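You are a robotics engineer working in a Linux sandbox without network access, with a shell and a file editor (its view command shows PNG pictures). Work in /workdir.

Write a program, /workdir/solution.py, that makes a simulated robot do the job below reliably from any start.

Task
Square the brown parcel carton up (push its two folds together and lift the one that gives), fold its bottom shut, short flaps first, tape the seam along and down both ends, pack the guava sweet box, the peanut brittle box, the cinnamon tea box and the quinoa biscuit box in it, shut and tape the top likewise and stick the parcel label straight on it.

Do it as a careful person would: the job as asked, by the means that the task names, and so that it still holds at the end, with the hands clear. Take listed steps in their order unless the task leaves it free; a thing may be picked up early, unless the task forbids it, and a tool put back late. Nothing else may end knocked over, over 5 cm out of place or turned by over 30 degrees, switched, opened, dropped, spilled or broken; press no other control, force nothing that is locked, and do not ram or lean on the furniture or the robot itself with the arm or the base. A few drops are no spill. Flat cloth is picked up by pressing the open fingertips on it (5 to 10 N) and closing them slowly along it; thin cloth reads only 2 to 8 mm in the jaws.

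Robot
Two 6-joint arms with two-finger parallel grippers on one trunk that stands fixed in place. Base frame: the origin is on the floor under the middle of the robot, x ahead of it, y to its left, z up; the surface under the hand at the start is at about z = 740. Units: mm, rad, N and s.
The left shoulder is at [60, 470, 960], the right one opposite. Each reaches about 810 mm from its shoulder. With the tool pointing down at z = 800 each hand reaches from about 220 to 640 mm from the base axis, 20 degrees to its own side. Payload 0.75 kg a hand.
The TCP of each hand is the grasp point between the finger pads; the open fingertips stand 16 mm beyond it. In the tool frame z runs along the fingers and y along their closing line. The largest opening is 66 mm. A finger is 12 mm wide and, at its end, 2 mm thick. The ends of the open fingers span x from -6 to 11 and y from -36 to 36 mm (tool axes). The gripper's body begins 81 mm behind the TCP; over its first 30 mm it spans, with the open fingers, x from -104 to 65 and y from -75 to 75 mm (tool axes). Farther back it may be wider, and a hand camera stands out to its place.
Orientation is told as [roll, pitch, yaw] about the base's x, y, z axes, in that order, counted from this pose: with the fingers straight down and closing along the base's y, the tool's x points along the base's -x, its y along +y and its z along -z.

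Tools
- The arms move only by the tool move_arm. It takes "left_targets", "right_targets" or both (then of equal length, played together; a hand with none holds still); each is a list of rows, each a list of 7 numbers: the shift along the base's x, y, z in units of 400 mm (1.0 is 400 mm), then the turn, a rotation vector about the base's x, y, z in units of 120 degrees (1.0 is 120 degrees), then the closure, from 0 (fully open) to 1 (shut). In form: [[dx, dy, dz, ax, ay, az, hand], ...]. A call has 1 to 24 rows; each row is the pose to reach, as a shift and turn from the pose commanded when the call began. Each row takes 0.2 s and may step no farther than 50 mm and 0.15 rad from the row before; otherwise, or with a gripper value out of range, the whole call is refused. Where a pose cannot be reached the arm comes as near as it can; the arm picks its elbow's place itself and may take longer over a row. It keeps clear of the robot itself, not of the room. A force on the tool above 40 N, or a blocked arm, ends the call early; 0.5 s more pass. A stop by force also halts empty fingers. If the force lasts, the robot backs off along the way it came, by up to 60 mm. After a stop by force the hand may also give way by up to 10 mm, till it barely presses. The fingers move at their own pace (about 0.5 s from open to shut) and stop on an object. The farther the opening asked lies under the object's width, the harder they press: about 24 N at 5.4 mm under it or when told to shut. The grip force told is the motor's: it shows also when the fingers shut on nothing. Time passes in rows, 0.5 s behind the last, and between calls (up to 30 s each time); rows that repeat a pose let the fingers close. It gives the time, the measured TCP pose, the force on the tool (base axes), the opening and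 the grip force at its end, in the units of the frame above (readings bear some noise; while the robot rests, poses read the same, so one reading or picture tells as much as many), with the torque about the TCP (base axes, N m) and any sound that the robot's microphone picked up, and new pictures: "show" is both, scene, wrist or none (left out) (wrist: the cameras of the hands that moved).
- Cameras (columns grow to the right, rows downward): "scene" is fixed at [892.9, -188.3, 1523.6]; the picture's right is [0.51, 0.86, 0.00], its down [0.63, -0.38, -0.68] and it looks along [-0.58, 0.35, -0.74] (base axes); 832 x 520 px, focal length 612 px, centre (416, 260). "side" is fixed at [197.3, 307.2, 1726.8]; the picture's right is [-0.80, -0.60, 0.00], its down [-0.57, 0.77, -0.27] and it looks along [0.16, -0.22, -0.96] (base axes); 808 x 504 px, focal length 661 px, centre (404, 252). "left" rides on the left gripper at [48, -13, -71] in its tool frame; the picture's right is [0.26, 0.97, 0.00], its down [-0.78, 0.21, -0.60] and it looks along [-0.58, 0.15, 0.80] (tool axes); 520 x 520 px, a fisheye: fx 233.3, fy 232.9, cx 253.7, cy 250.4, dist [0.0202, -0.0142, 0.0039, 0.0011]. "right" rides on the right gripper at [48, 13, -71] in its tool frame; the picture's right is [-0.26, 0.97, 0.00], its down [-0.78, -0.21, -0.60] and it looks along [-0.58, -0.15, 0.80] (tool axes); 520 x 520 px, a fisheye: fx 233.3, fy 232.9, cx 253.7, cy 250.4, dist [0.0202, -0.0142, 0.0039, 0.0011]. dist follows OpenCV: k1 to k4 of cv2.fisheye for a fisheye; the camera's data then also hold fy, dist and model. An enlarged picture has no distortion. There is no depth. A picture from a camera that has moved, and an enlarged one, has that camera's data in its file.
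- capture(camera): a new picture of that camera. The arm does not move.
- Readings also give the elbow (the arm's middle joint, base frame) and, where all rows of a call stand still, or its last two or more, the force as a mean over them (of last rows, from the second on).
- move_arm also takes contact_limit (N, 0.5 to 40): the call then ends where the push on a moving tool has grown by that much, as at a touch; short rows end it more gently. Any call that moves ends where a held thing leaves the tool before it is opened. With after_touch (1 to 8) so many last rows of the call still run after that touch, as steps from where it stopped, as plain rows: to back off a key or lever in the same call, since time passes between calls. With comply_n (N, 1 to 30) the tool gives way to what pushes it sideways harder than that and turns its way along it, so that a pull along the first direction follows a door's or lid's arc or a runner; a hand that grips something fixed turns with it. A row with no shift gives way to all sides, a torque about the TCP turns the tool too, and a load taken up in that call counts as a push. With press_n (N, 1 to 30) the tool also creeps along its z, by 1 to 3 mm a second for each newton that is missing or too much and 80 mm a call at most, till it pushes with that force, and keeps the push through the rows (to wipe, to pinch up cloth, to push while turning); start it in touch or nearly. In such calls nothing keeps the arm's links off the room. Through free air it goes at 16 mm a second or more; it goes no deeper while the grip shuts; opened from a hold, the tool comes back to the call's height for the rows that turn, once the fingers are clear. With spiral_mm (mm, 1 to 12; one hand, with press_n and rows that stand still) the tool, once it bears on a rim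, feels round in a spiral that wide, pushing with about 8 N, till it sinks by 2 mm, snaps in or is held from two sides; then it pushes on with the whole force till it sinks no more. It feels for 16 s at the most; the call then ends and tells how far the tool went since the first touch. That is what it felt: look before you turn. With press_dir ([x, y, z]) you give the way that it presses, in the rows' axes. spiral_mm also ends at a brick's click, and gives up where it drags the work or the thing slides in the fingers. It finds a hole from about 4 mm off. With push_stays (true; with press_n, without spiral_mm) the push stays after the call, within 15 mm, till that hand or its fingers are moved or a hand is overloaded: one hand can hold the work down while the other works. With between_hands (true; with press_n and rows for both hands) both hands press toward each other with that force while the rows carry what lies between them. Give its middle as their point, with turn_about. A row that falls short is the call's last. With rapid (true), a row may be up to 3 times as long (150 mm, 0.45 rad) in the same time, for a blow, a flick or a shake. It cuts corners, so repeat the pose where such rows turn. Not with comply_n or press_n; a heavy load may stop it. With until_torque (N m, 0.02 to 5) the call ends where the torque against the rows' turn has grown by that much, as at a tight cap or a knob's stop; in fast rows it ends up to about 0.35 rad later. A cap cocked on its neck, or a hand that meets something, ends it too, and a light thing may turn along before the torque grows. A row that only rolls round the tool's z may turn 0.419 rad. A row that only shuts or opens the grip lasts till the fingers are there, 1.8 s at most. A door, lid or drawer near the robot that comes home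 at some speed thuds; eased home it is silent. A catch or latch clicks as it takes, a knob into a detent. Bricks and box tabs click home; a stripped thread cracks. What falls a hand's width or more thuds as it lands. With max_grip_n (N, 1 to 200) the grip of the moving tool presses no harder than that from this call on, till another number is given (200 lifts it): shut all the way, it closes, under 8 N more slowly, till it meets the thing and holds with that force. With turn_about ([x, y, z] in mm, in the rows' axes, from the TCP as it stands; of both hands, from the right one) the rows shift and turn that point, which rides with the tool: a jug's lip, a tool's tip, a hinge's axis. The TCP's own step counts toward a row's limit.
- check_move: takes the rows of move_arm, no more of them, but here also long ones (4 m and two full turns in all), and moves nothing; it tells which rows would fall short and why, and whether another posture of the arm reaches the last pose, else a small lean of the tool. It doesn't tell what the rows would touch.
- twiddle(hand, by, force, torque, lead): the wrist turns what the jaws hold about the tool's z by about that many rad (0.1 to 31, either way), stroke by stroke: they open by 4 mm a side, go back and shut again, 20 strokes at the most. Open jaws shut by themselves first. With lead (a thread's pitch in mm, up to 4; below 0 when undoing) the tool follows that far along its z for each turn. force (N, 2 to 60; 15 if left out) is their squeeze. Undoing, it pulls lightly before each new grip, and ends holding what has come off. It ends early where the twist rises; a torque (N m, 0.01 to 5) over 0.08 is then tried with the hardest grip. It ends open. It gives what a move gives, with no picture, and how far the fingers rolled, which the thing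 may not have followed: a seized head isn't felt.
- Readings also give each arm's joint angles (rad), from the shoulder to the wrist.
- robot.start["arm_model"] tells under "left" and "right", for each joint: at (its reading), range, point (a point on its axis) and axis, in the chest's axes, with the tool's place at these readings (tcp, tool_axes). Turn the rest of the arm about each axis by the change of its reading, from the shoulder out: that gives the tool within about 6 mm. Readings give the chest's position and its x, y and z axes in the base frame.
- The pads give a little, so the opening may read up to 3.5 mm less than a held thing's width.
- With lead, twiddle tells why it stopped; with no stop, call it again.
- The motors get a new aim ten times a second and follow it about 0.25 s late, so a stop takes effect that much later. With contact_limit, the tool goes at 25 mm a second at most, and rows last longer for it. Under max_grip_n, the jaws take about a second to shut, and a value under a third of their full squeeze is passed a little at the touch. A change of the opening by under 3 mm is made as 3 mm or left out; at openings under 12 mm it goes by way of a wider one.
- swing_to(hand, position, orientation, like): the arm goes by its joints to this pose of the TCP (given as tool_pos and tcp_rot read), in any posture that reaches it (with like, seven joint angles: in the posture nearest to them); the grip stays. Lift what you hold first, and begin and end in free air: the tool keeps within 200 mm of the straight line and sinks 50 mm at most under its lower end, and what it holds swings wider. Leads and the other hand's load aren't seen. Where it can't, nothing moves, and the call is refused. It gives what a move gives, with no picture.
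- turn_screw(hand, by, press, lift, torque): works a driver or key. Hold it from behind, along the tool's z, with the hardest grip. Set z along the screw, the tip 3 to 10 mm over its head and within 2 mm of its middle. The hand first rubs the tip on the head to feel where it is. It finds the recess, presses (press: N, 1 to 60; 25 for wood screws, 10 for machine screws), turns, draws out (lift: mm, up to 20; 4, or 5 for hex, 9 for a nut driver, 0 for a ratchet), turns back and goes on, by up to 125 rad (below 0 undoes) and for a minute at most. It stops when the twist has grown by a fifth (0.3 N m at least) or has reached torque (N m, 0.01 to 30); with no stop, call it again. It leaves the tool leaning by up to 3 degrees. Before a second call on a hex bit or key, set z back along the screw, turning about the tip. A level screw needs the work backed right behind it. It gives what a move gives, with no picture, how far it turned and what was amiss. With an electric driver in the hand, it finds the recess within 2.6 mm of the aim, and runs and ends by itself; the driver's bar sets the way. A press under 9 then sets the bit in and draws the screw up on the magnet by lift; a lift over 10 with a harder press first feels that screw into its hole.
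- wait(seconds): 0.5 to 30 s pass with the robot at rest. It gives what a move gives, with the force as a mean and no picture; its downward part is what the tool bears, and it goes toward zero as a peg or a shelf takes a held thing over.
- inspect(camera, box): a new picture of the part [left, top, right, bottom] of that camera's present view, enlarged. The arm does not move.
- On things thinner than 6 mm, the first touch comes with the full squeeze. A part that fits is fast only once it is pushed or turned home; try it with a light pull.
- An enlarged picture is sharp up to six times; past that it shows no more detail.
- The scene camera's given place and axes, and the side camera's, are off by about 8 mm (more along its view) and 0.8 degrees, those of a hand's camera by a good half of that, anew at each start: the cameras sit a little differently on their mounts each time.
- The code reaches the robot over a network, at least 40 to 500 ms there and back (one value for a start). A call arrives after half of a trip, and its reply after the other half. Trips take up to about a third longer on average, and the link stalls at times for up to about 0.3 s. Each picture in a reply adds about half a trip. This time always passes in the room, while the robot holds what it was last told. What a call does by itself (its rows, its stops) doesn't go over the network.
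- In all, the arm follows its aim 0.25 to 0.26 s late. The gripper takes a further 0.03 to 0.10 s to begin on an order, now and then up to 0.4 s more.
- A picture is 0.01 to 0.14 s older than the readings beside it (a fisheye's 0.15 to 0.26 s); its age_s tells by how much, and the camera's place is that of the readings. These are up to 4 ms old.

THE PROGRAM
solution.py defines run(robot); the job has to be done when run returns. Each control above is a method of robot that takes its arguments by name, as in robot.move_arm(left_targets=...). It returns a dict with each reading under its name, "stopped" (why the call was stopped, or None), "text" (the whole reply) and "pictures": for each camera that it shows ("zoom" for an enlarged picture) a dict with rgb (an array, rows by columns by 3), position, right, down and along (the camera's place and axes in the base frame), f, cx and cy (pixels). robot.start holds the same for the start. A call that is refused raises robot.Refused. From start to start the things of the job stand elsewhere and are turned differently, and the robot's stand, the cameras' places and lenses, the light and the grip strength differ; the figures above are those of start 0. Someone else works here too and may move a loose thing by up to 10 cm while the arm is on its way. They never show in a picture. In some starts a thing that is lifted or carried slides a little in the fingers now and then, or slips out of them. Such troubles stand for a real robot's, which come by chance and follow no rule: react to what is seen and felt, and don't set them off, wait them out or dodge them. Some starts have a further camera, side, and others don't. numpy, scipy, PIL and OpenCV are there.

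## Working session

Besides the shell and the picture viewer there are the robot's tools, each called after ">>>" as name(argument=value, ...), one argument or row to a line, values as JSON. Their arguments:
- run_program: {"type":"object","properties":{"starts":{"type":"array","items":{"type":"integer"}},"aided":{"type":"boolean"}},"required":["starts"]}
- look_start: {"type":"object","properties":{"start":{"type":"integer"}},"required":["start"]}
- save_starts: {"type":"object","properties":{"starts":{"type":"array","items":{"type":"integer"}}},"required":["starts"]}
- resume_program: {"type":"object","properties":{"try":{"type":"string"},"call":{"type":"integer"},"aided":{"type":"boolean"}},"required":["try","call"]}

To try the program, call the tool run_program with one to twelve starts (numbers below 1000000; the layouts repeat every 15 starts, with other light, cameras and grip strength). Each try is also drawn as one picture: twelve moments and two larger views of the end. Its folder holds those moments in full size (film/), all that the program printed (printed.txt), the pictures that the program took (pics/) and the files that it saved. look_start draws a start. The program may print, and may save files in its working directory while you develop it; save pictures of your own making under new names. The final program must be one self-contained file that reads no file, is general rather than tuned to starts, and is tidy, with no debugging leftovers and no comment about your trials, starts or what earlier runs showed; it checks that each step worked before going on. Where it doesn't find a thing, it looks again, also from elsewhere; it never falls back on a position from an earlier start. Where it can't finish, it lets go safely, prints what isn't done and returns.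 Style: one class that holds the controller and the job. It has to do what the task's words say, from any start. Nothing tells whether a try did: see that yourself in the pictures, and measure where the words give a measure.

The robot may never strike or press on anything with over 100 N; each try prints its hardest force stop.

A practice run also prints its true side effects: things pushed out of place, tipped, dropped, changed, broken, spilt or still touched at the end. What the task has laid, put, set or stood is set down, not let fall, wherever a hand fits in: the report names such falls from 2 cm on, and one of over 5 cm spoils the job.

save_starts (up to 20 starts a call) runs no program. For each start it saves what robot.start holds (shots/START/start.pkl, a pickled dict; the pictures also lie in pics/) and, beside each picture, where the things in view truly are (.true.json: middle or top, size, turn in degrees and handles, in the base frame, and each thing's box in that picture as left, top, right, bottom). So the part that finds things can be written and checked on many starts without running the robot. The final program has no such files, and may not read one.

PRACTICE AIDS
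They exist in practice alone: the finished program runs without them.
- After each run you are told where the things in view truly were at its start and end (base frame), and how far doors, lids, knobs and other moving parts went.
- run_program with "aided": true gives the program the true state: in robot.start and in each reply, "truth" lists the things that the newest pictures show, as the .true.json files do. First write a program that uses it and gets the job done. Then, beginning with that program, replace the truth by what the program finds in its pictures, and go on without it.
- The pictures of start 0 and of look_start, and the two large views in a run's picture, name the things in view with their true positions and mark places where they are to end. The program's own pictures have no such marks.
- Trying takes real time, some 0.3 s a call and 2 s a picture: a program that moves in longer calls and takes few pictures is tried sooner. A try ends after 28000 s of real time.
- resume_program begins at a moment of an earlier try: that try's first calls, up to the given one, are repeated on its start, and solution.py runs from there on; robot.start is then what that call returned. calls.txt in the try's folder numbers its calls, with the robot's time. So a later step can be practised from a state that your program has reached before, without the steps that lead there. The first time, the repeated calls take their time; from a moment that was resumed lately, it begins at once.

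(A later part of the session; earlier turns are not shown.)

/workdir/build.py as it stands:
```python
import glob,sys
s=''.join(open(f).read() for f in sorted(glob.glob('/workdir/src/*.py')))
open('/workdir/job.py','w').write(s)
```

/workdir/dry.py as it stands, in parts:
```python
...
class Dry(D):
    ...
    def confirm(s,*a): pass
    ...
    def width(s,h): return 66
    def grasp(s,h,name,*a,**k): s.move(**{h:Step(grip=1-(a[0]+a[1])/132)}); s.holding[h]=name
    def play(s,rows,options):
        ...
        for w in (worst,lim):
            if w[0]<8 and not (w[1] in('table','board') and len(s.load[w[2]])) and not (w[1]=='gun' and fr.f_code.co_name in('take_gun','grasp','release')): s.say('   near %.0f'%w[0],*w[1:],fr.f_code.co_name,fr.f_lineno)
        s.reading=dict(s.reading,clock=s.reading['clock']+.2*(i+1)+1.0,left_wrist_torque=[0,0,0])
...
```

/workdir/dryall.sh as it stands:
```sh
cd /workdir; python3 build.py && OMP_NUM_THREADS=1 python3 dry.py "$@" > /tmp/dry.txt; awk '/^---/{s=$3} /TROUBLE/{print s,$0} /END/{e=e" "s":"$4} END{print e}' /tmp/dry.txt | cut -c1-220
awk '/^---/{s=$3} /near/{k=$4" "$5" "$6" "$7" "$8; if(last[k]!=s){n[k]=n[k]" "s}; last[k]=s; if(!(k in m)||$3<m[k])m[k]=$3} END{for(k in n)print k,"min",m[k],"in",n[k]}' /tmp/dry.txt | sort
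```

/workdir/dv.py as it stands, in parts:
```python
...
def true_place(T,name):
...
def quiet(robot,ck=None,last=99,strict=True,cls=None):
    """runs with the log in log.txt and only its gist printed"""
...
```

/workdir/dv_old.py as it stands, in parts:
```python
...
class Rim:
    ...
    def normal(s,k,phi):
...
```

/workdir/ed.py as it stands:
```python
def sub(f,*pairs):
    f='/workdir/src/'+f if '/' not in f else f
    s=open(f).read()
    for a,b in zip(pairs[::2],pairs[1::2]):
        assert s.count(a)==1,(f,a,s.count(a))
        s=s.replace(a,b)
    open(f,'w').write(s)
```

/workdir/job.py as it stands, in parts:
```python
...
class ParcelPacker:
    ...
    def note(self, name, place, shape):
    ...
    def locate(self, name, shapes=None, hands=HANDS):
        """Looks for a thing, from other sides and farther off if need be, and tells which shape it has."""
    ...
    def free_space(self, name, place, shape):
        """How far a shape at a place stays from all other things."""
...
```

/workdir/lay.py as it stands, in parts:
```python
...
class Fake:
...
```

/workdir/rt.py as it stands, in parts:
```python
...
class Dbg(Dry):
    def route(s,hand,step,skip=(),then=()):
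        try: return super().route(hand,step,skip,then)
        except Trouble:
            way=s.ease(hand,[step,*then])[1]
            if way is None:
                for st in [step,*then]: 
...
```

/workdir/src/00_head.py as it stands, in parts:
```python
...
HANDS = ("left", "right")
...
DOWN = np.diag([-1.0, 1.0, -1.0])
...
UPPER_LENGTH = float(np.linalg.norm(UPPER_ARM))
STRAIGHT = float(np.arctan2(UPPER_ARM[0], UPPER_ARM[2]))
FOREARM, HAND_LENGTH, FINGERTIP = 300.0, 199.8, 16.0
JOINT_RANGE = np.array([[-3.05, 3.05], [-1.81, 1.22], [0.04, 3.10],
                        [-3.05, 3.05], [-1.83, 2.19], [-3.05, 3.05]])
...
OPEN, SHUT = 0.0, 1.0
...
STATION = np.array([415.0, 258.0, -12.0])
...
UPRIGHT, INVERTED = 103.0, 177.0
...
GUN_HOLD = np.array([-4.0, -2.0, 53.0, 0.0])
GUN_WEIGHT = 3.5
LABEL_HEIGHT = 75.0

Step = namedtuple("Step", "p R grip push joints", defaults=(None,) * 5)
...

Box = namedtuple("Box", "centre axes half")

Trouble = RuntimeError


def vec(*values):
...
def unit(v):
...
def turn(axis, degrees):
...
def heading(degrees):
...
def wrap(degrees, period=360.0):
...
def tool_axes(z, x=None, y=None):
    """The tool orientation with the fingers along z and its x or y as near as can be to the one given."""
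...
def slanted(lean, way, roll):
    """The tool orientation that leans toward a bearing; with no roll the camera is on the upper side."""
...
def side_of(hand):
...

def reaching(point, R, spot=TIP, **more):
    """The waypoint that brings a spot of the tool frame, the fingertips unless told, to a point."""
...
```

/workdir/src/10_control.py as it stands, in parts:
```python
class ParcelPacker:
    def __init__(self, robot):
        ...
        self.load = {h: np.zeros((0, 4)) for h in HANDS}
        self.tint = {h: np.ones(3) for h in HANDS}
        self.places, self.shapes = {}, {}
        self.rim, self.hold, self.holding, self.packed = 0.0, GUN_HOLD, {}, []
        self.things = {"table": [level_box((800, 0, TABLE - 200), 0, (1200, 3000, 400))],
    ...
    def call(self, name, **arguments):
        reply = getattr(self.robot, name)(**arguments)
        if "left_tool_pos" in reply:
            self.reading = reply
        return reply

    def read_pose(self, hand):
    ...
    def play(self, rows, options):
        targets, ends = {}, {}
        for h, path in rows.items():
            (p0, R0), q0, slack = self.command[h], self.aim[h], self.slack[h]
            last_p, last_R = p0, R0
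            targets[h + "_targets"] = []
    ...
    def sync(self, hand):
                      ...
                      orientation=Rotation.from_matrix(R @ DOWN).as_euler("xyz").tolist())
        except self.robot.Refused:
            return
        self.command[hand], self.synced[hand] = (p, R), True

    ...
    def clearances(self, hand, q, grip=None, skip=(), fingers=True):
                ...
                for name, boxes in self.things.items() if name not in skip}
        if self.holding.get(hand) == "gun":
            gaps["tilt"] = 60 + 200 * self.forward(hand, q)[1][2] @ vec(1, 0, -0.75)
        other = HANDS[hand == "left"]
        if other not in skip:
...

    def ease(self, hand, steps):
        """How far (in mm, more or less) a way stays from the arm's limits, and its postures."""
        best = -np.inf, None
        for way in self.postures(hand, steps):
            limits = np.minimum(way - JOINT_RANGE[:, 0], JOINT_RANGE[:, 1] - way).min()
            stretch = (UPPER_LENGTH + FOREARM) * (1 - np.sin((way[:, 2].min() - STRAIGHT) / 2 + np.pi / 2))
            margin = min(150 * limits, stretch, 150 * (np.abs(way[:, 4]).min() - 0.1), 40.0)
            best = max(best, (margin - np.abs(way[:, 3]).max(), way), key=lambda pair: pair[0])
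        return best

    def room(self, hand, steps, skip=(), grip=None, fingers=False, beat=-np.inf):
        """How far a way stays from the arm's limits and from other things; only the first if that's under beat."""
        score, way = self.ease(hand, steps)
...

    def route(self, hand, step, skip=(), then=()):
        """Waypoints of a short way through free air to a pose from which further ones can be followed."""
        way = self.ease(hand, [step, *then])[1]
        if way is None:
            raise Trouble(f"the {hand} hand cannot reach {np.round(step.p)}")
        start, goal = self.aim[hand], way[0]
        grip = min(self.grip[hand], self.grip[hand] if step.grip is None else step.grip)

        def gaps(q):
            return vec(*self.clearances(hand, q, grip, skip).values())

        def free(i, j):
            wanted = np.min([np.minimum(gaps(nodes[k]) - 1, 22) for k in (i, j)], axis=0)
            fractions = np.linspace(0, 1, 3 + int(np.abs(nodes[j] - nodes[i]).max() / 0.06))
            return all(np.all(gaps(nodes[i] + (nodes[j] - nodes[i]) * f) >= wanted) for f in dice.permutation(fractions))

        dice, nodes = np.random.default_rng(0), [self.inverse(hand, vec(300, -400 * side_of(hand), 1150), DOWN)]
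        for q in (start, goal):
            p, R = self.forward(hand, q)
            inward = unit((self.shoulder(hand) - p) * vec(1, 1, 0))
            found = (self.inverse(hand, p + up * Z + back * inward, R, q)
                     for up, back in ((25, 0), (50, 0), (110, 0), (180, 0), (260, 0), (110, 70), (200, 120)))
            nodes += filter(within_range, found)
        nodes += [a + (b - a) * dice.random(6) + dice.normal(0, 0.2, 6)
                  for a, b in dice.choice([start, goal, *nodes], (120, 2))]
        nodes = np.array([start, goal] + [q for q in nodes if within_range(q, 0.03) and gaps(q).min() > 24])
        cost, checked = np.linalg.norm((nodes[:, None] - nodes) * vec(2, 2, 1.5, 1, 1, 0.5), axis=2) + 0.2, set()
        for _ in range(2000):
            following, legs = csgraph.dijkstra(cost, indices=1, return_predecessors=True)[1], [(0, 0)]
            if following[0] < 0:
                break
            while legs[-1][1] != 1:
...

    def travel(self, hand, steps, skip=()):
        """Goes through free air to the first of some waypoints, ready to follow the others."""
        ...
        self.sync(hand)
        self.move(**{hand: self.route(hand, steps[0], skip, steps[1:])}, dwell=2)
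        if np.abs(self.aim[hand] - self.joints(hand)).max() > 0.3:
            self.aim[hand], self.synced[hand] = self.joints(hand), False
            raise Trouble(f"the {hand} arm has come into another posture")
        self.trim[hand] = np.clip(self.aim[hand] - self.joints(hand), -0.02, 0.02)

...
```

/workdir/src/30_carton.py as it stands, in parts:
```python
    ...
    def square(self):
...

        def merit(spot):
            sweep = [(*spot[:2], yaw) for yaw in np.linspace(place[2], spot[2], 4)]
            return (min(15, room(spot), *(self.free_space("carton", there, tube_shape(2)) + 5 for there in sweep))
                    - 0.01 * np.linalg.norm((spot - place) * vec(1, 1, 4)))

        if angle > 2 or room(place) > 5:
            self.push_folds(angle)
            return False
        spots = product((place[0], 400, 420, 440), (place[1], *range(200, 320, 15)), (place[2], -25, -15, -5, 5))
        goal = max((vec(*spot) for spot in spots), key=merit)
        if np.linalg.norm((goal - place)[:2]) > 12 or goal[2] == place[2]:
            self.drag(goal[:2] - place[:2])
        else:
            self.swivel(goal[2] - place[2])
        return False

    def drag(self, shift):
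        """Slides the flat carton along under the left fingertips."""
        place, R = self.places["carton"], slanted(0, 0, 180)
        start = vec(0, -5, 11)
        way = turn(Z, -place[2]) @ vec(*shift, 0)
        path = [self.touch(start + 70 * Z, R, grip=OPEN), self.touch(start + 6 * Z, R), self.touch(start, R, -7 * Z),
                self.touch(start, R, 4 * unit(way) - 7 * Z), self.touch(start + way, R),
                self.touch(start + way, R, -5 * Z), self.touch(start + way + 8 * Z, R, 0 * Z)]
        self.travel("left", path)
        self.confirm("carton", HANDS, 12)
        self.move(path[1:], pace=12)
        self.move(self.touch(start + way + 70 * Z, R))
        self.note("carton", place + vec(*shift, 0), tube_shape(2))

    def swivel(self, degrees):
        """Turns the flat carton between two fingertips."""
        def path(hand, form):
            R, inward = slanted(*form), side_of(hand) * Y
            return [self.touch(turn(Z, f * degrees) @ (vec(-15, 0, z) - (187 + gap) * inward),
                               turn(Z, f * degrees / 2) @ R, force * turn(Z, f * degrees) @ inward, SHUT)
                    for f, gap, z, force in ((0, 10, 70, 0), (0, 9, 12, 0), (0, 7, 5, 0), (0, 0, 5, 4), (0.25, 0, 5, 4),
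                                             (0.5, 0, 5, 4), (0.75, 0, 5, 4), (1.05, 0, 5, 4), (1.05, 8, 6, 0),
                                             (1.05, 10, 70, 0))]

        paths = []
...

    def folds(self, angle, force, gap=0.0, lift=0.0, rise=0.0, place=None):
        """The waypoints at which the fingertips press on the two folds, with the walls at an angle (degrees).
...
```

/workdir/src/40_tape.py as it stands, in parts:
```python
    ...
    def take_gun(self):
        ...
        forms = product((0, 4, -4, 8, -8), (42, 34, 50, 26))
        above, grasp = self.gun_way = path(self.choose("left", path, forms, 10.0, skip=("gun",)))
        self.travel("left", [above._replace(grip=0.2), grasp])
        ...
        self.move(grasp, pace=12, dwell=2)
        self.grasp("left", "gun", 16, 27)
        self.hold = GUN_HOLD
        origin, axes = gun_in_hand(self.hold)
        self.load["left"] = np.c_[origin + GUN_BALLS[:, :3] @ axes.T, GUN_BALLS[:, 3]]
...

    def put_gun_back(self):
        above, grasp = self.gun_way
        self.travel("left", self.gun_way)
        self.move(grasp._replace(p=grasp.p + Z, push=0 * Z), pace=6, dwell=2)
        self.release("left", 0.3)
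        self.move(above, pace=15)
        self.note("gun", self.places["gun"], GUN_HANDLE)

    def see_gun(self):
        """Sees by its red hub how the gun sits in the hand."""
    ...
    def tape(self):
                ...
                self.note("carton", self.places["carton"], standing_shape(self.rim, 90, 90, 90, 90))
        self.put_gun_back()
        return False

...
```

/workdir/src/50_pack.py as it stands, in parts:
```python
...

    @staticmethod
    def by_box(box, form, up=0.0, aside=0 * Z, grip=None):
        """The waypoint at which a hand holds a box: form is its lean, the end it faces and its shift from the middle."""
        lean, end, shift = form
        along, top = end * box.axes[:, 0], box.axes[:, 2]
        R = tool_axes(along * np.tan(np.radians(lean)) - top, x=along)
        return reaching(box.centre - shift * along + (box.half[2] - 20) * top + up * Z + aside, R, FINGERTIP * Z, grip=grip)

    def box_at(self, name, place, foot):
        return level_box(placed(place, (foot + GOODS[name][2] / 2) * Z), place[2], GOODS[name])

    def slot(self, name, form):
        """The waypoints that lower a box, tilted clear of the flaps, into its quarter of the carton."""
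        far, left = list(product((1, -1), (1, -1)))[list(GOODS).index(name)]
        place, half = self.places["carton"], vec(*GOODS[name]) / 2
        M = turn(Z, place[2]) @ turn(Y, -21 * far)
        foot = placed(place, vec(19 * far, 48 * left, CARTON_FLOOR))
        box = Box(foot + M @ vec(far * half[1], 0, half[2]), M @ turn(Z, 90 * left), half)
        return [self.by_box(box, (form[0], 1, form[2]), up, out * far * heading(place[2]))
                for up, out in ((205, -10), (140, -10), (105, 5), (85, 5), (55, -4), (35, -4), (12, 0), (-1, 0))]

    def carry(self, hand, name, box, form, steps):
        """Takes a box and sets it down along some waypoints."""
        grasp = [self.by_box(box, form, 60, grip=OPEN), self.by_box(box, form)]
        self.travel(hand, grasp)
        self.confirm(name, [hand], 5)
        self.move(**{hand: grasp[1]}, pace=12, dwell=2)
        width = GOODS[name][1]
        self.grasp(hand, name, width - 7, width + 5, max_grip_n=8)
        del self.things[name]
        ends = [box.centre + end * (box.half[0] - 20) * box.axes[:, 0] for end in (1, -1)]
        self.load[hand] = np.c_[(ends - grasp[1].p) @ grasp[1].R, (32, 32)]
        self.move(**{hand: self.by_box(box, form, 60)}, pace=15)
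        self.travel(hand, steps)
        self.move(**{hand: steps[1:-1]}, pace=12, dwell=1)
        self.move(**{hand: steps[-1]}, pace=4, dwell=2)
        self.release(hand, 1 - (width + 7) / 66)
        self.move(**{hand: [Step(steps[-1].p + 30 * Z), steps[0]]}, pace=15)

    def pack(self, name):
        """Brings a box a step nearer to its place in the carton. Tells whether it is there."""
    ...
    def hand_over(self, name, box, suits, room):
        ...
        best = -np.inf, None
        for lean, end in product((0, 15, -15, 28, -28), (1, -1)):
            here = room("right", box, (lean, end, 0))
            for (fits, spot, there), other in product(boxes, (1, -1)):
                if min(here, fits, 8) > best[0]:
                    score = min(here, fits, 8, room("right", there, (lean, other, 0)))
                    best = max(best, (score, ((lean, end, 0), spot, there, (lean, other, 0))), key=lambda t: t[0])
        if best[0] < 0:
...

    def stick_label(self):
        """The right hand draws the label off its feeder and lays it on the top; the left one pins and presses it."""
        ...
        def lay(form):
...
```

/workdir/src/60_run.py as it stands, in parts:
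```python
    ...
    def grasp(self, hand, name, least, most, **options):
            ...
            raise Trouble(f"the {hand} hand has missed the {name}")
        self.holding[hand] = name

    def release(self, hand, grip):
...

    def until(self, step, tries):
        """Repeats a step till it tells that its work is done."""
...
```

```bash
cd /workdir; python3 - <<'E'
from ed import sub
s=open('src/30_carton.py').read()
a=s.index('        def merit(spot):'); b=s.index('    def folds(')
s=s[:a]+'''        def merit(spot):
            sweep = (place + (spot - place) * f for f in (0.5, 0.75, 1))
            return (min(15, room(spot), *(self.free_space("carton", there, tube_shape(2)) + 5 for there in sweep))
                    - 0.01 * np.linalg.norm((spot - place) * vec(1, 1, 4)))

        if angle > 2 or room(place) > 6:
            self.push_folds(angle)
        else:
            self.slide(max((vec(*spot) for spot in product((400, 420, 440), range(200, 320, 15), (-25, -15, -5, 5))),
                           key=merit))
        return False

    def slide(self, goal):
        """Slides the flat carton to a place between two fingertips."""
        place = self.places["carton"]

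        def path(hand, x, form):
            inward, steps = side_of(hand) * Y, []
            for f, gap, z, force in ((0, 10, 75, 0), (0, 9, 12, 0), (0, 7, 5, 0), (0, 0, 5, 4), (0.25, 0, 5, 4),
                                     (0.5, 0, 5, 4), (0.75, 0, 5, 4), (1, 0, 5, 4), (1, 8, 6, 0), (1, 10, 75, 0)):
                now = place + (goal - place) * f
                steps.append(self.touch(vec(x, 0, z) - (186 + gap) * inward, turn(Z, -now[2]) @ slanted(*form),
                                        force * inward, SHUT, place=now))
            return steps

        def forms(hand):
            return product((28, 15, 42, 56), [side_of(hand) * way for way in (90, 60, 30, 0)], (180, 135, 225, 90, 270))

        checks = dict(skip=("carton", *HANDS), grip=SHUT)
        x, form = self.choose("right", lambda form: path("right", *form), product((-15, -95), forms("right")), **checks)
        paths = [path("left", x, self.choose("left", lambda form: path("left", x, form), forms("left"), **checks)),
                 path("right", x, form)]
        for h, steps in zip(HANDS, paths):
            self.travel(h, steps)
        self.confirm("carton", HANDS, 8)
        self.move(*(steps[1] for steps in paths), pace=15)
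        self.move(*(steps[2:-1] for steps in paths), pace=7)
        self.move(*(steps[-1] for steps in paths))
        self.note("carton", goal, tube_shape(2))

'''+s[b:]
open('src/30_carton.py','w').write(s)
sub('50_pack.py','''        for lean, end in product((0, 15, -15, 28, -28), (1, -1)):
            here = room("right", box, (lean, end, 0))
''','''        for shift, lean, end in product((0, 16, -16), (0, 15, -15, 28, -28), (1, -1)):
            here = room("right", box, (lean, end, shift))
''','''room("right", there, (lean, other, 0)))
                    best = max(best, (score, ((lean, end, 0), spot, there, (lean, other, 0))), key=lambda t: t[0])''',
'''room("right", there, (lean, other, shift)))
                    best = max(best, (score, ((lean, end, shift), spot, there, (lean, other, shift))), key=lambda t: t[0])''')
E
cat > /tmp/e.py <<'E'
import sys; sys.path.insert(0,'/workdir')
from dry import *
d=ParcelPacker(lay.Fake(11)); d.rim=UPRIGHT
def pinch(form, pitch): return turn(Y, pitch) @ tool_axes(heading(form[0]), y=form[1] * Z)
for C in (STATION,vec(400,215,-12),vec(400,215,-30)):
  d.note('carton',C,standing_shape(103,90,90,90,90)); print(C)
  for h in HANDS:
    s=side_of(h)
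    lay_=lambda form:[d.touch(vec(-33, s*y, z), turn(Z, 90*s) @ pinch(form, pitch)) for y, z, pitch in ((-27, 90, 15), (-27, 50, 15), (-35, 32, 20), (-40, 17, 26), (-43, 11, 28))]
    print(h,[[round(max(-99,d.ease(h,lay_((a,u)))[0])) for a in(-30,-20,-10,0,10,20,30,40)] for u in(1,-1)])
for k in range(15):
    f=(glob.glob(f'/workdir/runs/054_start{k}/views.pkl')+glob.glob(f'/workdir/runs/011_start{k}/views.pkl'))[0]
    place=true_place(pickle.load(open(f,'rb'))[4],'label'); place[2]=wrap(place[2],180)
    def take(form):
            R = turn(Z, place[2]) @ pinch(form, 15)
            spot = placed(place, vec(-43, 0, LABEL_HEIGHT))
            return [reaching(spot - 50 * R[:, 2] + 10 * Z, R, grip=0.55), reaching(spot - 25 * R[:, 2], R), reaching(spot, R)
                    ] + [reaching(spot - back * heading(place[2]) + up * Z, R) for back, up in ((10, 3), (40, 15), (45, 150))]
    print(k,place,*[(h,[round(max(-9,*(d.ease(h,take((a,u)))[0] for u in(1,-1)))) for a in(-30,-20,-10,0,10,20,30,40)]) for h in HANDS])
E
OMP_NUM_THREADS=1 python3 /tmp/e.py
```

```text
[415. 258. -12.]
left [[35, 39, 39, 39, 39, 38, 39, 39], [35, 39, 39, 39, 39, 38, 39, 39]]
right [[14, 13, -12, 20, 6, -99, -99, -99], [12, 14, -14, 21, 8, -99, -99, -99]]
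[400. 215. -12.]
left [[39, 39, 39, 39, 39, 38, 39, 39], [39, 39, 39, 39, 39, 38, 39, 39]]
right [[39, 16, -5, 23, 38, 23, -99, -99], [38, 18, -5, 22, 38, 26, 1, -99]]
[400. 215. -30.]
left [[8, 30, 39, 39, 39, 39, 39, 39], [8, 29, 39, 39, 39, 39, 39, 39]]
right [[9, 29, 38, 3, 0, 34, 29, 11], [5, 27, 38, 3, -1, 33, 31, 14]]
0 [548. -21.  -6.] ('left', [39, 39, 38, 26, 9, -9, -9, -9]) ('right', [-9, -9, 2, 22, 36, 39, 39, 39])
1 [562.   5. -12.] ('left', [40, 39, 39, 39, 29, 12, -9, -9]) ('right', [-9, -9, -9, -9, 12, 26, 36, 39])
2 [536. -27.  -1.] ('left', [39, 39, 31, 17, -9, -9, -9, -9]) ('right', [-9, -9, 20, 35, 39, 39, 39, 40])
3 [618. -75. -27.] ('left', [17, 22, 21, 15, 3, -9, -9, -9]) ('right', [-9, -9, -9, -9, -9, 18, 30, 37])
4 [576.   3.   8.] ('left', [39, 32, 20, 1, -9, -9, -9, -9]) ('right', [-9, -9, 15, 30, 39, 39, 40, 40])
5 [544.  32.  13.] ('left', [39, 39, 29, 13, -9, -9, -9, -9]) ('right', [-9, -1, 19, 33, 39, 39, 40, 40])
6 [529. -78.   0.] ('left', [31, 23, 8, -9, -9, -9, -9, -9]) ('right', [6, 26, 38, 38, 39, 39, 39, 40])
7 [526. -71.   9.] ('left', [23, 11, -9, -9, -9, -9, -9, -9]) ('right', [23, 38, 38, 39, 39, 39, 40, 40])
8 [646. -82.   2.] ('left', [-9, -9, -9, -9, -9, -9, -9, -9]) ('right', [-9, -1, 20, 33, 39, 39, 40, 40])
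9 [584. -68.   0.] ('left', [22, 14, -9, -9, -9, -9, -9, -9]) ('right', [-9, 9, 27, 38, 39, 39, 39, 40])
10 [624. -91.  16.] ('left', [-9, -9, -9, -9, -9, -9, -9, -9]) ('right', [21, 36, 39, 39, 39, 40, 39, 39])
11 [533. -31. -20.] ('left', [40, 39, 39, 39, 33, 18, -9, -9]) ('right', [-9, -9, -9, -9, 18, 33, 39, 39])
12 [650. -76.  15.] ('left', [-9, -9, -9, -9, -9, -9, -9, -9]) ('right', [4, 23, 35, 39, 39, 40, 39, 39])
13 [ 593. -101.    6.] ('left', [-9, -9, -9, -9, -9, -9, -9, -9]) ('right', [14, 31, 38, 39, 39, 39, 40, 40])
14 [597. -66.  23.] ('left', [-9, -9, -9, -9, -9, -9, -9, -9]) ('right', [30, 39, 39, 39, 40, 40, 39, 39])
```

```bash
cd /workdir; python3 - <<'E'
from ed import sub
s=open('src/10_control.py').read()
a=s.index('    def ease('); b=s.index('    def room(')
s=s[:a]+'''    def ease(self, hand, steps):
        """How far (in mm, more or less) a way stays from the arm's limits, and its postures."""
        best = -np.inf, -np.inf, None
        for way in self.postures(hand, steps):
            limits = np.minimum(way - JOINT_RANGE[:, 0], JOINT_RANGE[:, 1] - way).min()
            stretch = (UPPER_LENGTH + FOREARM) * (1 - np.cos((way[:, 2].min() - STRAIGHT) / 2))
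            margin = min(150 * limits, stretch, 150 * (np.abs(way[:, 4]).min() - 0.1), 40.0)
            merit = min(margin, 20) - 2 * np.abs(way[0] - self.aim[hand] * (hand in self.holding))[3:].max()
            best = max(best, (merit, margin, way), key=lambda entry: entry[0])
        return best[1:]

'''+s[b:]
open('src/10_control.py','w').write(s)
sub('10_control.py','''        if self.holding.get(hand) == "gun":
            gaps["tilt"] = 60 + 200 * self.forward(hand, q)[1][2] @ vec(1, 0, -0.75)
''','''        if hand in self.holding:
            gaps["tilt"] = -80 - 200 * self.forward(hand, q)[1][2] @ self.hang[hand]
''','''        self.tint = {h''','''        self.hang = {h: Z for h in HANDS}
        self.tint = {h''')
sub('60_run.py','''        self.holding[hand] = name
''','''        self.holding[hand], self.hang[hand] = name, -self.aimed(hand)[1][2]
''')
sub('40_tape.py','''        self.hold = GUN_HOLD
''','''        self.hold, self.hang["left"] = GUN_HOLD, unit((-0.15, 0, 1))
''')
sub('/workdir/dry.py',"s.holding[h]=name","s.holding[h]=name; s.hang[h]=-s.aimed(h)[1][2]")
s=open('src/50_pack.py').read()
a=s.index('    def stick_label(')
s=s[:a]+'''    @staticmethod
    def label_pinch(form, pitch):
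        """The tool's orientation in the label's frame: form is the hand, its skew (degrees) and its upper finger."""
        return turn(Y, pitch) @ tool_axes(heading(form[1]), y=form[2] * Z)

    def label_taking(self, form):
        place = self.places["label"]
        R, spot = turn(Z, place[2]) @ self.label_pinch(form, 15), placed(place, vec(-43, 0, LABEL_HEIGHT))
        return ([reaching(spot - back * R[:, 2] + up * Z, R, grip=0.55) for back, up in ((50, 10), (25, 0), (0, 0))]
                + [reaching(spot - back * heading(place[2]) + up * Z, R) for back, up in ((10, 3), (40, 15), (45, 110))])

    def label_laying(self, form):
        way = side_of(form[0])
        return [self.touch(vec(LABEL_SPOT, way * y, z), turn(Z, 90 * way) @ self.label_pinch(form, pitch))
                for y, z, pitch in ((-27, 90, 15), (-27, 50, 15), (-35, 32, 20), (-40, 17, 26), (-43, 11, 28),
                                    (-85, 10, 28), (-130, 60, 28))]

    def stick_label(self):
        """One hand draws the label off its feeder and lays it on the top, while the other pins it there."""
        self.locate("carton")
        self.make_way("left")
        self.locate("label", hands=["right"])

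        def room(form):
            return min(20, self.ease(form[0], self.label_laying(form))[0],
                       self.room(form[0], self.label_taking(form), ("label", *HANDS), 0.55)) - 0.3 * abs(form[1])

        form = max(product(HANDS, range(-30, 31, 5), (1, -1)), key=room)
        hand, other, steps = form[0], HANDS[form[0] == "left"], self.label_taking(form)
        self.make_way(other)
        self.travel(hand, steps)
        self.confirm("label", [hand], 5)
        self.move(**{hand: steps[1:3]}, pace=8, dwell=2)
        self.grasp(hand, "label", -1.0, 4.0)
        self.load[hand] = np.array([[*(self.label_pinch(form, 15).T @ vec(x, y, -0.5 * x)), 25]
                                    for x, y in product((35, 80), (-20, 20))])
        for step, pace in zip(steps[3:], (2, 5, 15)):
            self.move(**{hand: step}, pace=pace)
        steps = self.label_laying(form)
        self.travel(hand, steps)
        self.move(**{hand: steps[1]}, pace=12)
        self.move(**{hand: steps[2:5]}, pace=3, dwell=2)
        self.load[hand] = np.zeros((0, 4))
        pin = self.pressing(other, vec(LABEL_SPOT, 18 * side_of(hand), 0))
        self.travel(other, pin)
        self.move(**{other: pin[1:]}, pace=6, dwell=2)
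        self.release(hand, 0.8)
        self.move(**{hand: steps[5]}, pace=3)
        self.move(**{hand: steps[6]}, pace=15)
        self.move(**{other: [pin[1], pin[0]]}, pace=15)
        self.make_way("right")
        for x, y in product((23, -23), (45, 0, -45)):
            press = self.pressing("left", vec(LABEL_SPOT + x, y * np.sign(x), 0), 30)
            self.travel("left", press)
            self.move(press[1:], pace=6, dwell=2)
            self.move([press[1], press[0]], pace=15)
        return True

    def pressing(self, hand, spot, above=50.0):
        """The waypoints with which the shut fingertips press on a spot of the top."""
        def path(form):
            return [self.touch(spot + up * Z, slanted(*form), -force * Z, SHUT) for up, force in ((above, 0), (12, 0), (2, 7))]

        forms = product((15, 35, 55, 68), [side_of(hand) * way for way in (90, 75, 60)], (180, 0, 90, 270))
        return path(self.choose(hand, path, forms, skip=("carton",), grip=SHUT))
'''
open('src/50_pack.py','w').write(s)
sub('00_head.py','LABEL_HEIGHT = 75.0\n',"# The label's height on its feeder, and how far from the seam its middle is to lie.\nLABEL_HEIGHT, LABEL_SPOT = 75.0, -33.0\n")
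E
time bash dryall.sh
```

```text
10  188 TROUBLE the left hand finds no free way to [457. 356. 993.] [('<lambda>', 1470), ('pack', 1332), ('carry', 1308)]
14  358 TROUBLE the left hand finds no free way to [ 456.  441. 1150.] [('tape', 1219), ('tape_left', 1232), ('travel', 601)]
 0:20 1:20 2:20 3:20 4:20 5:20 6:20 7:20 8:20 9:20 10:10 11:20 12:20 13:20 14:18
background left put_gun_back 1185  min -38 in  9
background left take_gun 1180  min -38 in  9
background left travel 601  min -38 in  9
label left stick_label 1395  min -60 in  1 3 11
label right carry 1301  min 2 in  2
label right grasp 19  min 8 in  2
label right stick_label 1395  min -60 in  2 4 5 6 7 8 9 12 13
lim left travel 601  min 7 in  1 2 3 4 5 6 7 8 10 11 12 13 14
lim right stick_label 1403  min 1 in  1 3 11
lim right stick_label 1407  min 3 in  1 3 11
reach left carry 1307  min 8 in  9
reach left travel 601  min 8 in  9
tilt left stand_up 992  min -80 in  1 2 3 4 5 6 7 8 9 10 11 12 13 14
tilt left stand_up 993  min -80 in  1 2 3 4 5 6 7 8 9 10 11 12 13 14
tilt left tape_left 1244  min -68 in  1 2 3 4 5 6 7 8 9 10 11 12 13 14
tilt left tape_left 1246  min -68 in  1 2 3 4 5 6 7 8 9 10 11 12 13 14
tilt left tape_left 1247  min -62 in  1 2 3 4 5 6 7 8 9 10 11 12 13 14
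real	2m50.713s
user	5m14.325s
sys	0m0.473s
```

```bash
cd /workdir; python3 - <<'E'
from ed import sub
s=open('src/10_control.py').read()
a=s.index('    def route('); b=s.index('    def travel(')
s=s[:a]+'''    def route(self, hand, step, skip=(), then=()):
        """Waypoints of a short way through free air to a pose from which further ones can be followed."""
        way = self.ease(hand, [step, *then])[1]
        if way is None:
            raise Trouble(f"the {hand} hand cannot reach {np.round(step.p)}")
        grip, dice = min(self.grip[hand], self.grip[hand] if step.grip is None else step.grip), np.random.default_rng(0)

        def gaps(q):
            return vec(*self.clearances(hand, q, grip, skip).values())

        def free(a, b):
            wanted = np.minimum(np.minimum(gaps(a), gaps(b)) - 1, 22)
            fractions = dice.permutation(np.linspace(0, 1, 3 + int(np.abs(b - a).max() / 0.06)))
            return all(np.all(gaps(a + (b - a) * f) >= wanted) for f in fractions)

        ends, stops = [self.aim[hand], way[0]], [self.inverse(hand, vec(300, -400 * side_of(hand), 1150), DOWN)]
        for q in ends:
            p, R = self.forward(hand, q)
            inward = unit((self.shoulder(hand) - p) * vec(1, 1, 0))
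            found = (self.inverse(hand, p + up * Z + back * inward, R, q)
                     for up, back in ((25, 0), (50, 0), (110, 0), (180, 0), (260, 0), (110, 70), (200, 120)))
            stops += filter(within_range, found)
        for count in (0, 100, 500):
            more = [a + (b - a) * dice.random(6) + dice.normal(0, 0.1 + count / 1500, 6)
                    for a, b in dice.choice(ends + stops, (count, 2))]
            way = shortest_way(ends + [q for q in stops + more if within_range(q, 0.03) and gaps(q).min() > 24], free)
            if way:
                return [Step(grip=step.grip, joints=q) for q in way[1:]]
        raise Trouble(f"the {hand} hand finds no free way to {np.round(step.p)}")

'''+s[b:]
open('src/10_control.py','w').write(s)
sub('00_head.py','''def reaching(''','''def shortest_way(postures, free):
    """The shortest chain from the first posture to the second whose legs are all free; None if none is found."""
    postures, checked = np.array(postures), set()
    cost = np.linalg.norm((postures[:, None] - postures) * vec(2, 2, 1.5, 1, 1, 0.5), axis=2) + 0.2
    for _ in range(1500):
        following, chain = csgraph.dijkstra(cost, indices=1, return_predecessors=True)[1], [0]
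        if following[0] < 0:
            break
        while chain[-1] != 1:
            chain.append(following[chain[-1]])
        for i, j in zip(chain, chain[1:]):
            if (i, j) not in checked and not free(postures[i], postures[j]):
                cost[i, j] = cost[j, i] = np.inf
                break
            checked.add((i, j))
        else:
            return list(postures[chain])
    return None


def reaching(''')
E
python3 build.py; OMP_NUM_THREADS=1 python3 rt.py 10 | tail -22 & OMP_NUM_THREADS=1 python3 rt.py 14 > /tmp/o14; wait; tail -22 /tmp/o14
cat > /tmp/e.py <<'E'
import sys; sys.path.insert(0,'/workdir')
from dry import *
d=ParcelPacker(lay.Fake(11)); d.rim=UPRIGHT
d.note('carton',STATION,standing_shape(103,90,90,90,90))
spot=vec(-33,-18,0)
path=lambda form:[d.touch(spot + up * Z, slanted(*form), -force * Z, SHUT) for up, force in ((50, 0), (12, 0), (2, 7))]
for lean in (45,55,62,70):
  print(lean,[(way,[round(max(-9,d.room('right',path((lean,way,roll)),skip=('carton','left'),grip=SHUT))) for roll in(180,135,225,90,270,20,-20)]) for way in(90,75,60)])
E
python3 /tmp/e.py
```

```text
 172    near -80 tilt left stand_up 1000
 173    near -80 tilt left stand_up 1001
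 179 == 10 pack the guava sweet box t=547/6
 195 == 11 pack the peanut brittle box t=594/9
 230 == 12 pack the cinnamon tea box t=705/10
 260 == 13 pack the quinoa biscuit box t=788/11
 292 == 14 fold the top's short flaps t=885/11
 312 == 15 crease the top's left flap t=948/12
 318 == 16 crease the top's right flap t=965/12
 324 == 17 fold the top's long flaps t=985/12
 354 == 18 tape the top t=1045/12
 373    near -4 tilt left tape_left 1252
 374    near -37 tilt left tape_left 1252
 375    near -68 tilt left tape_left 1252
 376    near -68 tilt left tape_left 1254
 377    near -62 tilt left tape_left 1255
 378    near 2 tilt left tape_left 1255
 408 == 19 stick the label on t=1229/13
 417    near -60 label right stick_label 1403
 418    near -56 label right stick_label 1403
 419    near -32 label right stick_label 1403
 450 END stage 20 t=1339
 170    near -80 tilt left stand_up 1000
 171    near -80 tilt left stand_up 1001
 178 == 10 pack the guava sweet box t=546/8
 209 == 11 pack the peanut brittle box t=635/8
 242 == 12 pack the cinnamon tea box t=735/9
 274 == 13 pack the quinoa biscuit box t=832/10
 290 == 14 fold the top's short flaps t=884/10
 310 == 15 crease the top's left flap t=947/10
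 316 == 16 crease the top's right flap t=964/11
 322 == 17 fold the top's long flaps t=983/11
 352 == 18 tape the top t=1044/11
 372    near -4 tilt left tape_left 1252
 373    near -37 tilt left tape_left 1252
 374    near -68 tilt left tape_left 1252
 375    near -68 tilt left tape_left 1254
 376    near -62 tilt left tape_left 1255
 377    near 2 tilt left tape_left 1255
 408 == 19 stick the label on t=1235/13
 417    near -60 label right stick_label 1403
 418    near -56 label right stick_label 1403
 419    near -32 label right stick_label 1403
 450 END stage 20 t=1347
45 [(90, [-9, -9, -9, -9, -9, -9, -9]), (75, [-9, -9, -9, -9, -9, -9, -9]), (60, [-9, -9, -9, -9, -9, -9, -9])]
55 [(90, [-9, -9, -9, -9, -9, -9, -9]), (75, [-9, -9, -9, -9, -9, -9, -9]), (60, [-9, -9, -9, -9, -9, -9, -9])]
62 [(90, [-9, -9, -9, -9, -9, -9, -9]), (75, [0, 1, 1, 2, 1, 3, 2]), (60, [-9, -9, -9, -9, -9, -9, -9])]
70 [(90, [1, 0, 1, -9, 2, 1, 1]), (75, [-5, -5, -4, -6, -4, -5, -5]), (60, [-9, -9, -9, -9, -9, -9, -9])]
```

```bash
cd /workdir; python3 - <<'E'
from ed import sub
sub('50_pack.py','18 * side_of(hand)','35 * side_of(hand)','product((15, 35, 55, 68),','product((15, 35, 55, 62, 68),',
'''        self.grasp(hand, name, width - 7, width + 5, max_grip_n=8)
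''','''        self.grasp(hand, name, width - 7, width + 5, grasp, max_grip_n=8)
''',
'''self.grasp(hand, "label", -1.0, 4.0)''','''self.grasp(hand, "label", -1.0, 4.0)''')
sub('40_tape.py','''above, grasp = self.gun_way = path(''','''above, grasp = path(''',
'''self.grasp("left", "gun", 16, 27)''','''self.grasp("left", "gun", 16, 27, (above, grasp))''',
'''    def put_gun_back(self):
        above, grasp = self.gun_way
        self.travel("left", self.gun_way)
        self.move(grasp._replace(p=grasp.p + Z, push=0 * Z), pace=6, dwell=2)
        self.release("left", 0.3)
        self.move(above, pace=15)
        self.note("gun", self.places["gun"], GUN_HANDLE)

''','','''        self.put_gun_back()
''','''        self.put_back("left")
''')
sub('10_control.py','''        self.hang = {h: Z for h in HANDS}
''','','''self.rim, self.hold, self.holding, self.packed = 0.0, GUN_HOLD, {}, []''','''self.rim, self.hold, self.holding, self.packed, self.trail = 0.0, GUN_HOLD, {}, [], []''',
'''@ self.hang[hand]''','''@ self.holding[hand].down''',
'''        reply = getattr(self.robot, name)(**arguments)
''','''        try:
            reply = getattr(self.robot, name)(**arguments)
        except self.robot.Refused as refusal:
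            raise Trouble(f"the robot refuses a call ({refusal})") from None
''','''        except self.robot.Refused:
            return
''','''        except Trouble:
            return
''',
'''        for h, path in rows.items():
            self.aim[h], self.grip[h], self.push[h] = path[-1]
''','''        self.trail.append({h: [(self.aim[h], self.grip[h], self.push[h]), *path] for h, path in rows.items()})
        for h, path in rows.items():
            self.aim[h], self.grip[h], self.push[h] = path[-1]
''',
'''        self.move(**{hand: self.route(hand, steps[0], skip, steps[1:])}, dwell=2)
''','''        try:
            self.move(**{hand: self.route(hand, steps[0], skip, steps[1:])}, dwell=2)
        finally:
            self.trail = [{h: path for h, path in rows.items() if h != hand} for rows in self.trail if set(rows) != {hand}]
''')
sub('40_tape.py','''        self.hold, self.hang["left"] = GUN_HOLD, unit((-0.15, 0, 1))
''','''        self.hold, self.holding["left"] = GUN_HOLD, self.holding["left"]._replace(down=unit((-0.15, 0, 1)))
''')
sub('00_head.py','''Box = namedtuple("Box", "centre axes half")
''','''Box = namedtuple("Box", "centre axes half")

Held = namedtuple("Held", "name width down origin")
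Held.__doc__ = "A thing in a hand, the way that is down for it in the tool frame, and the waypoints it was taken by."
''','''Trouble = RuntimeError
''','''Trouble = RuntimeError
''')
s=open('src/60_run.py').read()
a=s.index('    def grasp('); b=s.index('    def until(')
s=s[:a]+'''    def grasp(self, hand, name, least, most, origin=None, **options):
        self.move(**{hand: Step(grip=SHUT)}, dwell=6, **options)
        if not least <= self.width(hand) <= most:
            raise Trouble(f"the {hand} hand has missed the {name}")
        self.holding[hand] = Held(name, self.width(hand), -self.aimed(hand)[1][2], origin)

    def release(self, hand, grip):
        self.holding.pop(hand, None)
        self.load[hand] = np.zeros((0, 4))
        self.move(**{hand: Step(grip=grip)}, dwell=3, max_grip_n=200)

    def put_back(self, hand):
        """Sets what a hand holds down where it was taken."""
        name, width, _, (above, grasp) = self.holding[hand]
        self.travel(hand, [above._replace(grip=None), grasp])
        self.move(**{hand: grasp._replace(p=grasp.p + Z, push=0 * Z)}, pace=6, dwell=2)
        self.release(hand, max(OPEN, 1 - (width + 24) / 66))
        self.move(**{hand: above._replace(grip=None)}, pace=15)
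        self.note(name, self.places[name], self.shapes[name])

    def make_way(self, hand):
        self.travel(hand, [Step(vec(300, -400 * side_of(hand), 1100), DOWN, OPEN)])

    def withdraw(self):
        """After a mishap: the hands go back the way they came, and put back what they still hold."""
        trail, self.trail = self.trail, []
        for rows in reversed(trail):
            ends = {h: np.argmin([np.abs(q - self.aim[h]).max() for q, _, _ in path]) for h, path in rows.items()}
            self.play({h: path[max(ends.values())::-1] + path[:1] for h, path in rows.items()}, {})

'''+s[b:]
open('src/60_run.py','w').write(s)
sub('/workdir/dry.py',"s.holding[h]=name; s.hang[h]=-s.aimed(h)[1][2]","s.holding[h]=Held(name,40,-s.aimed(h)[1][2],a[2] if len(a)>2 else None)",
"and not (w[1]=='gun'","and w[1]!='tilt' and not (w[1]=='label' and fr.f_code.co_name=='stick_label') and not (w[1]=='gun'","('take_gun','grasp','release')","('take_gun','grasp','release','put_back')")
E
cat > solution.py <<'E'
import sys; sys.path.insert(0,'/workdir')
from dv import *
def run(robot): quiet(robot,last=7)
E
time bash dryall.sh 1 3 8 11
```

```text
 1:20 3:20 8:20 11:20
real	0m25.952s
user	0m45.319s
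sys	0m0.156s
```

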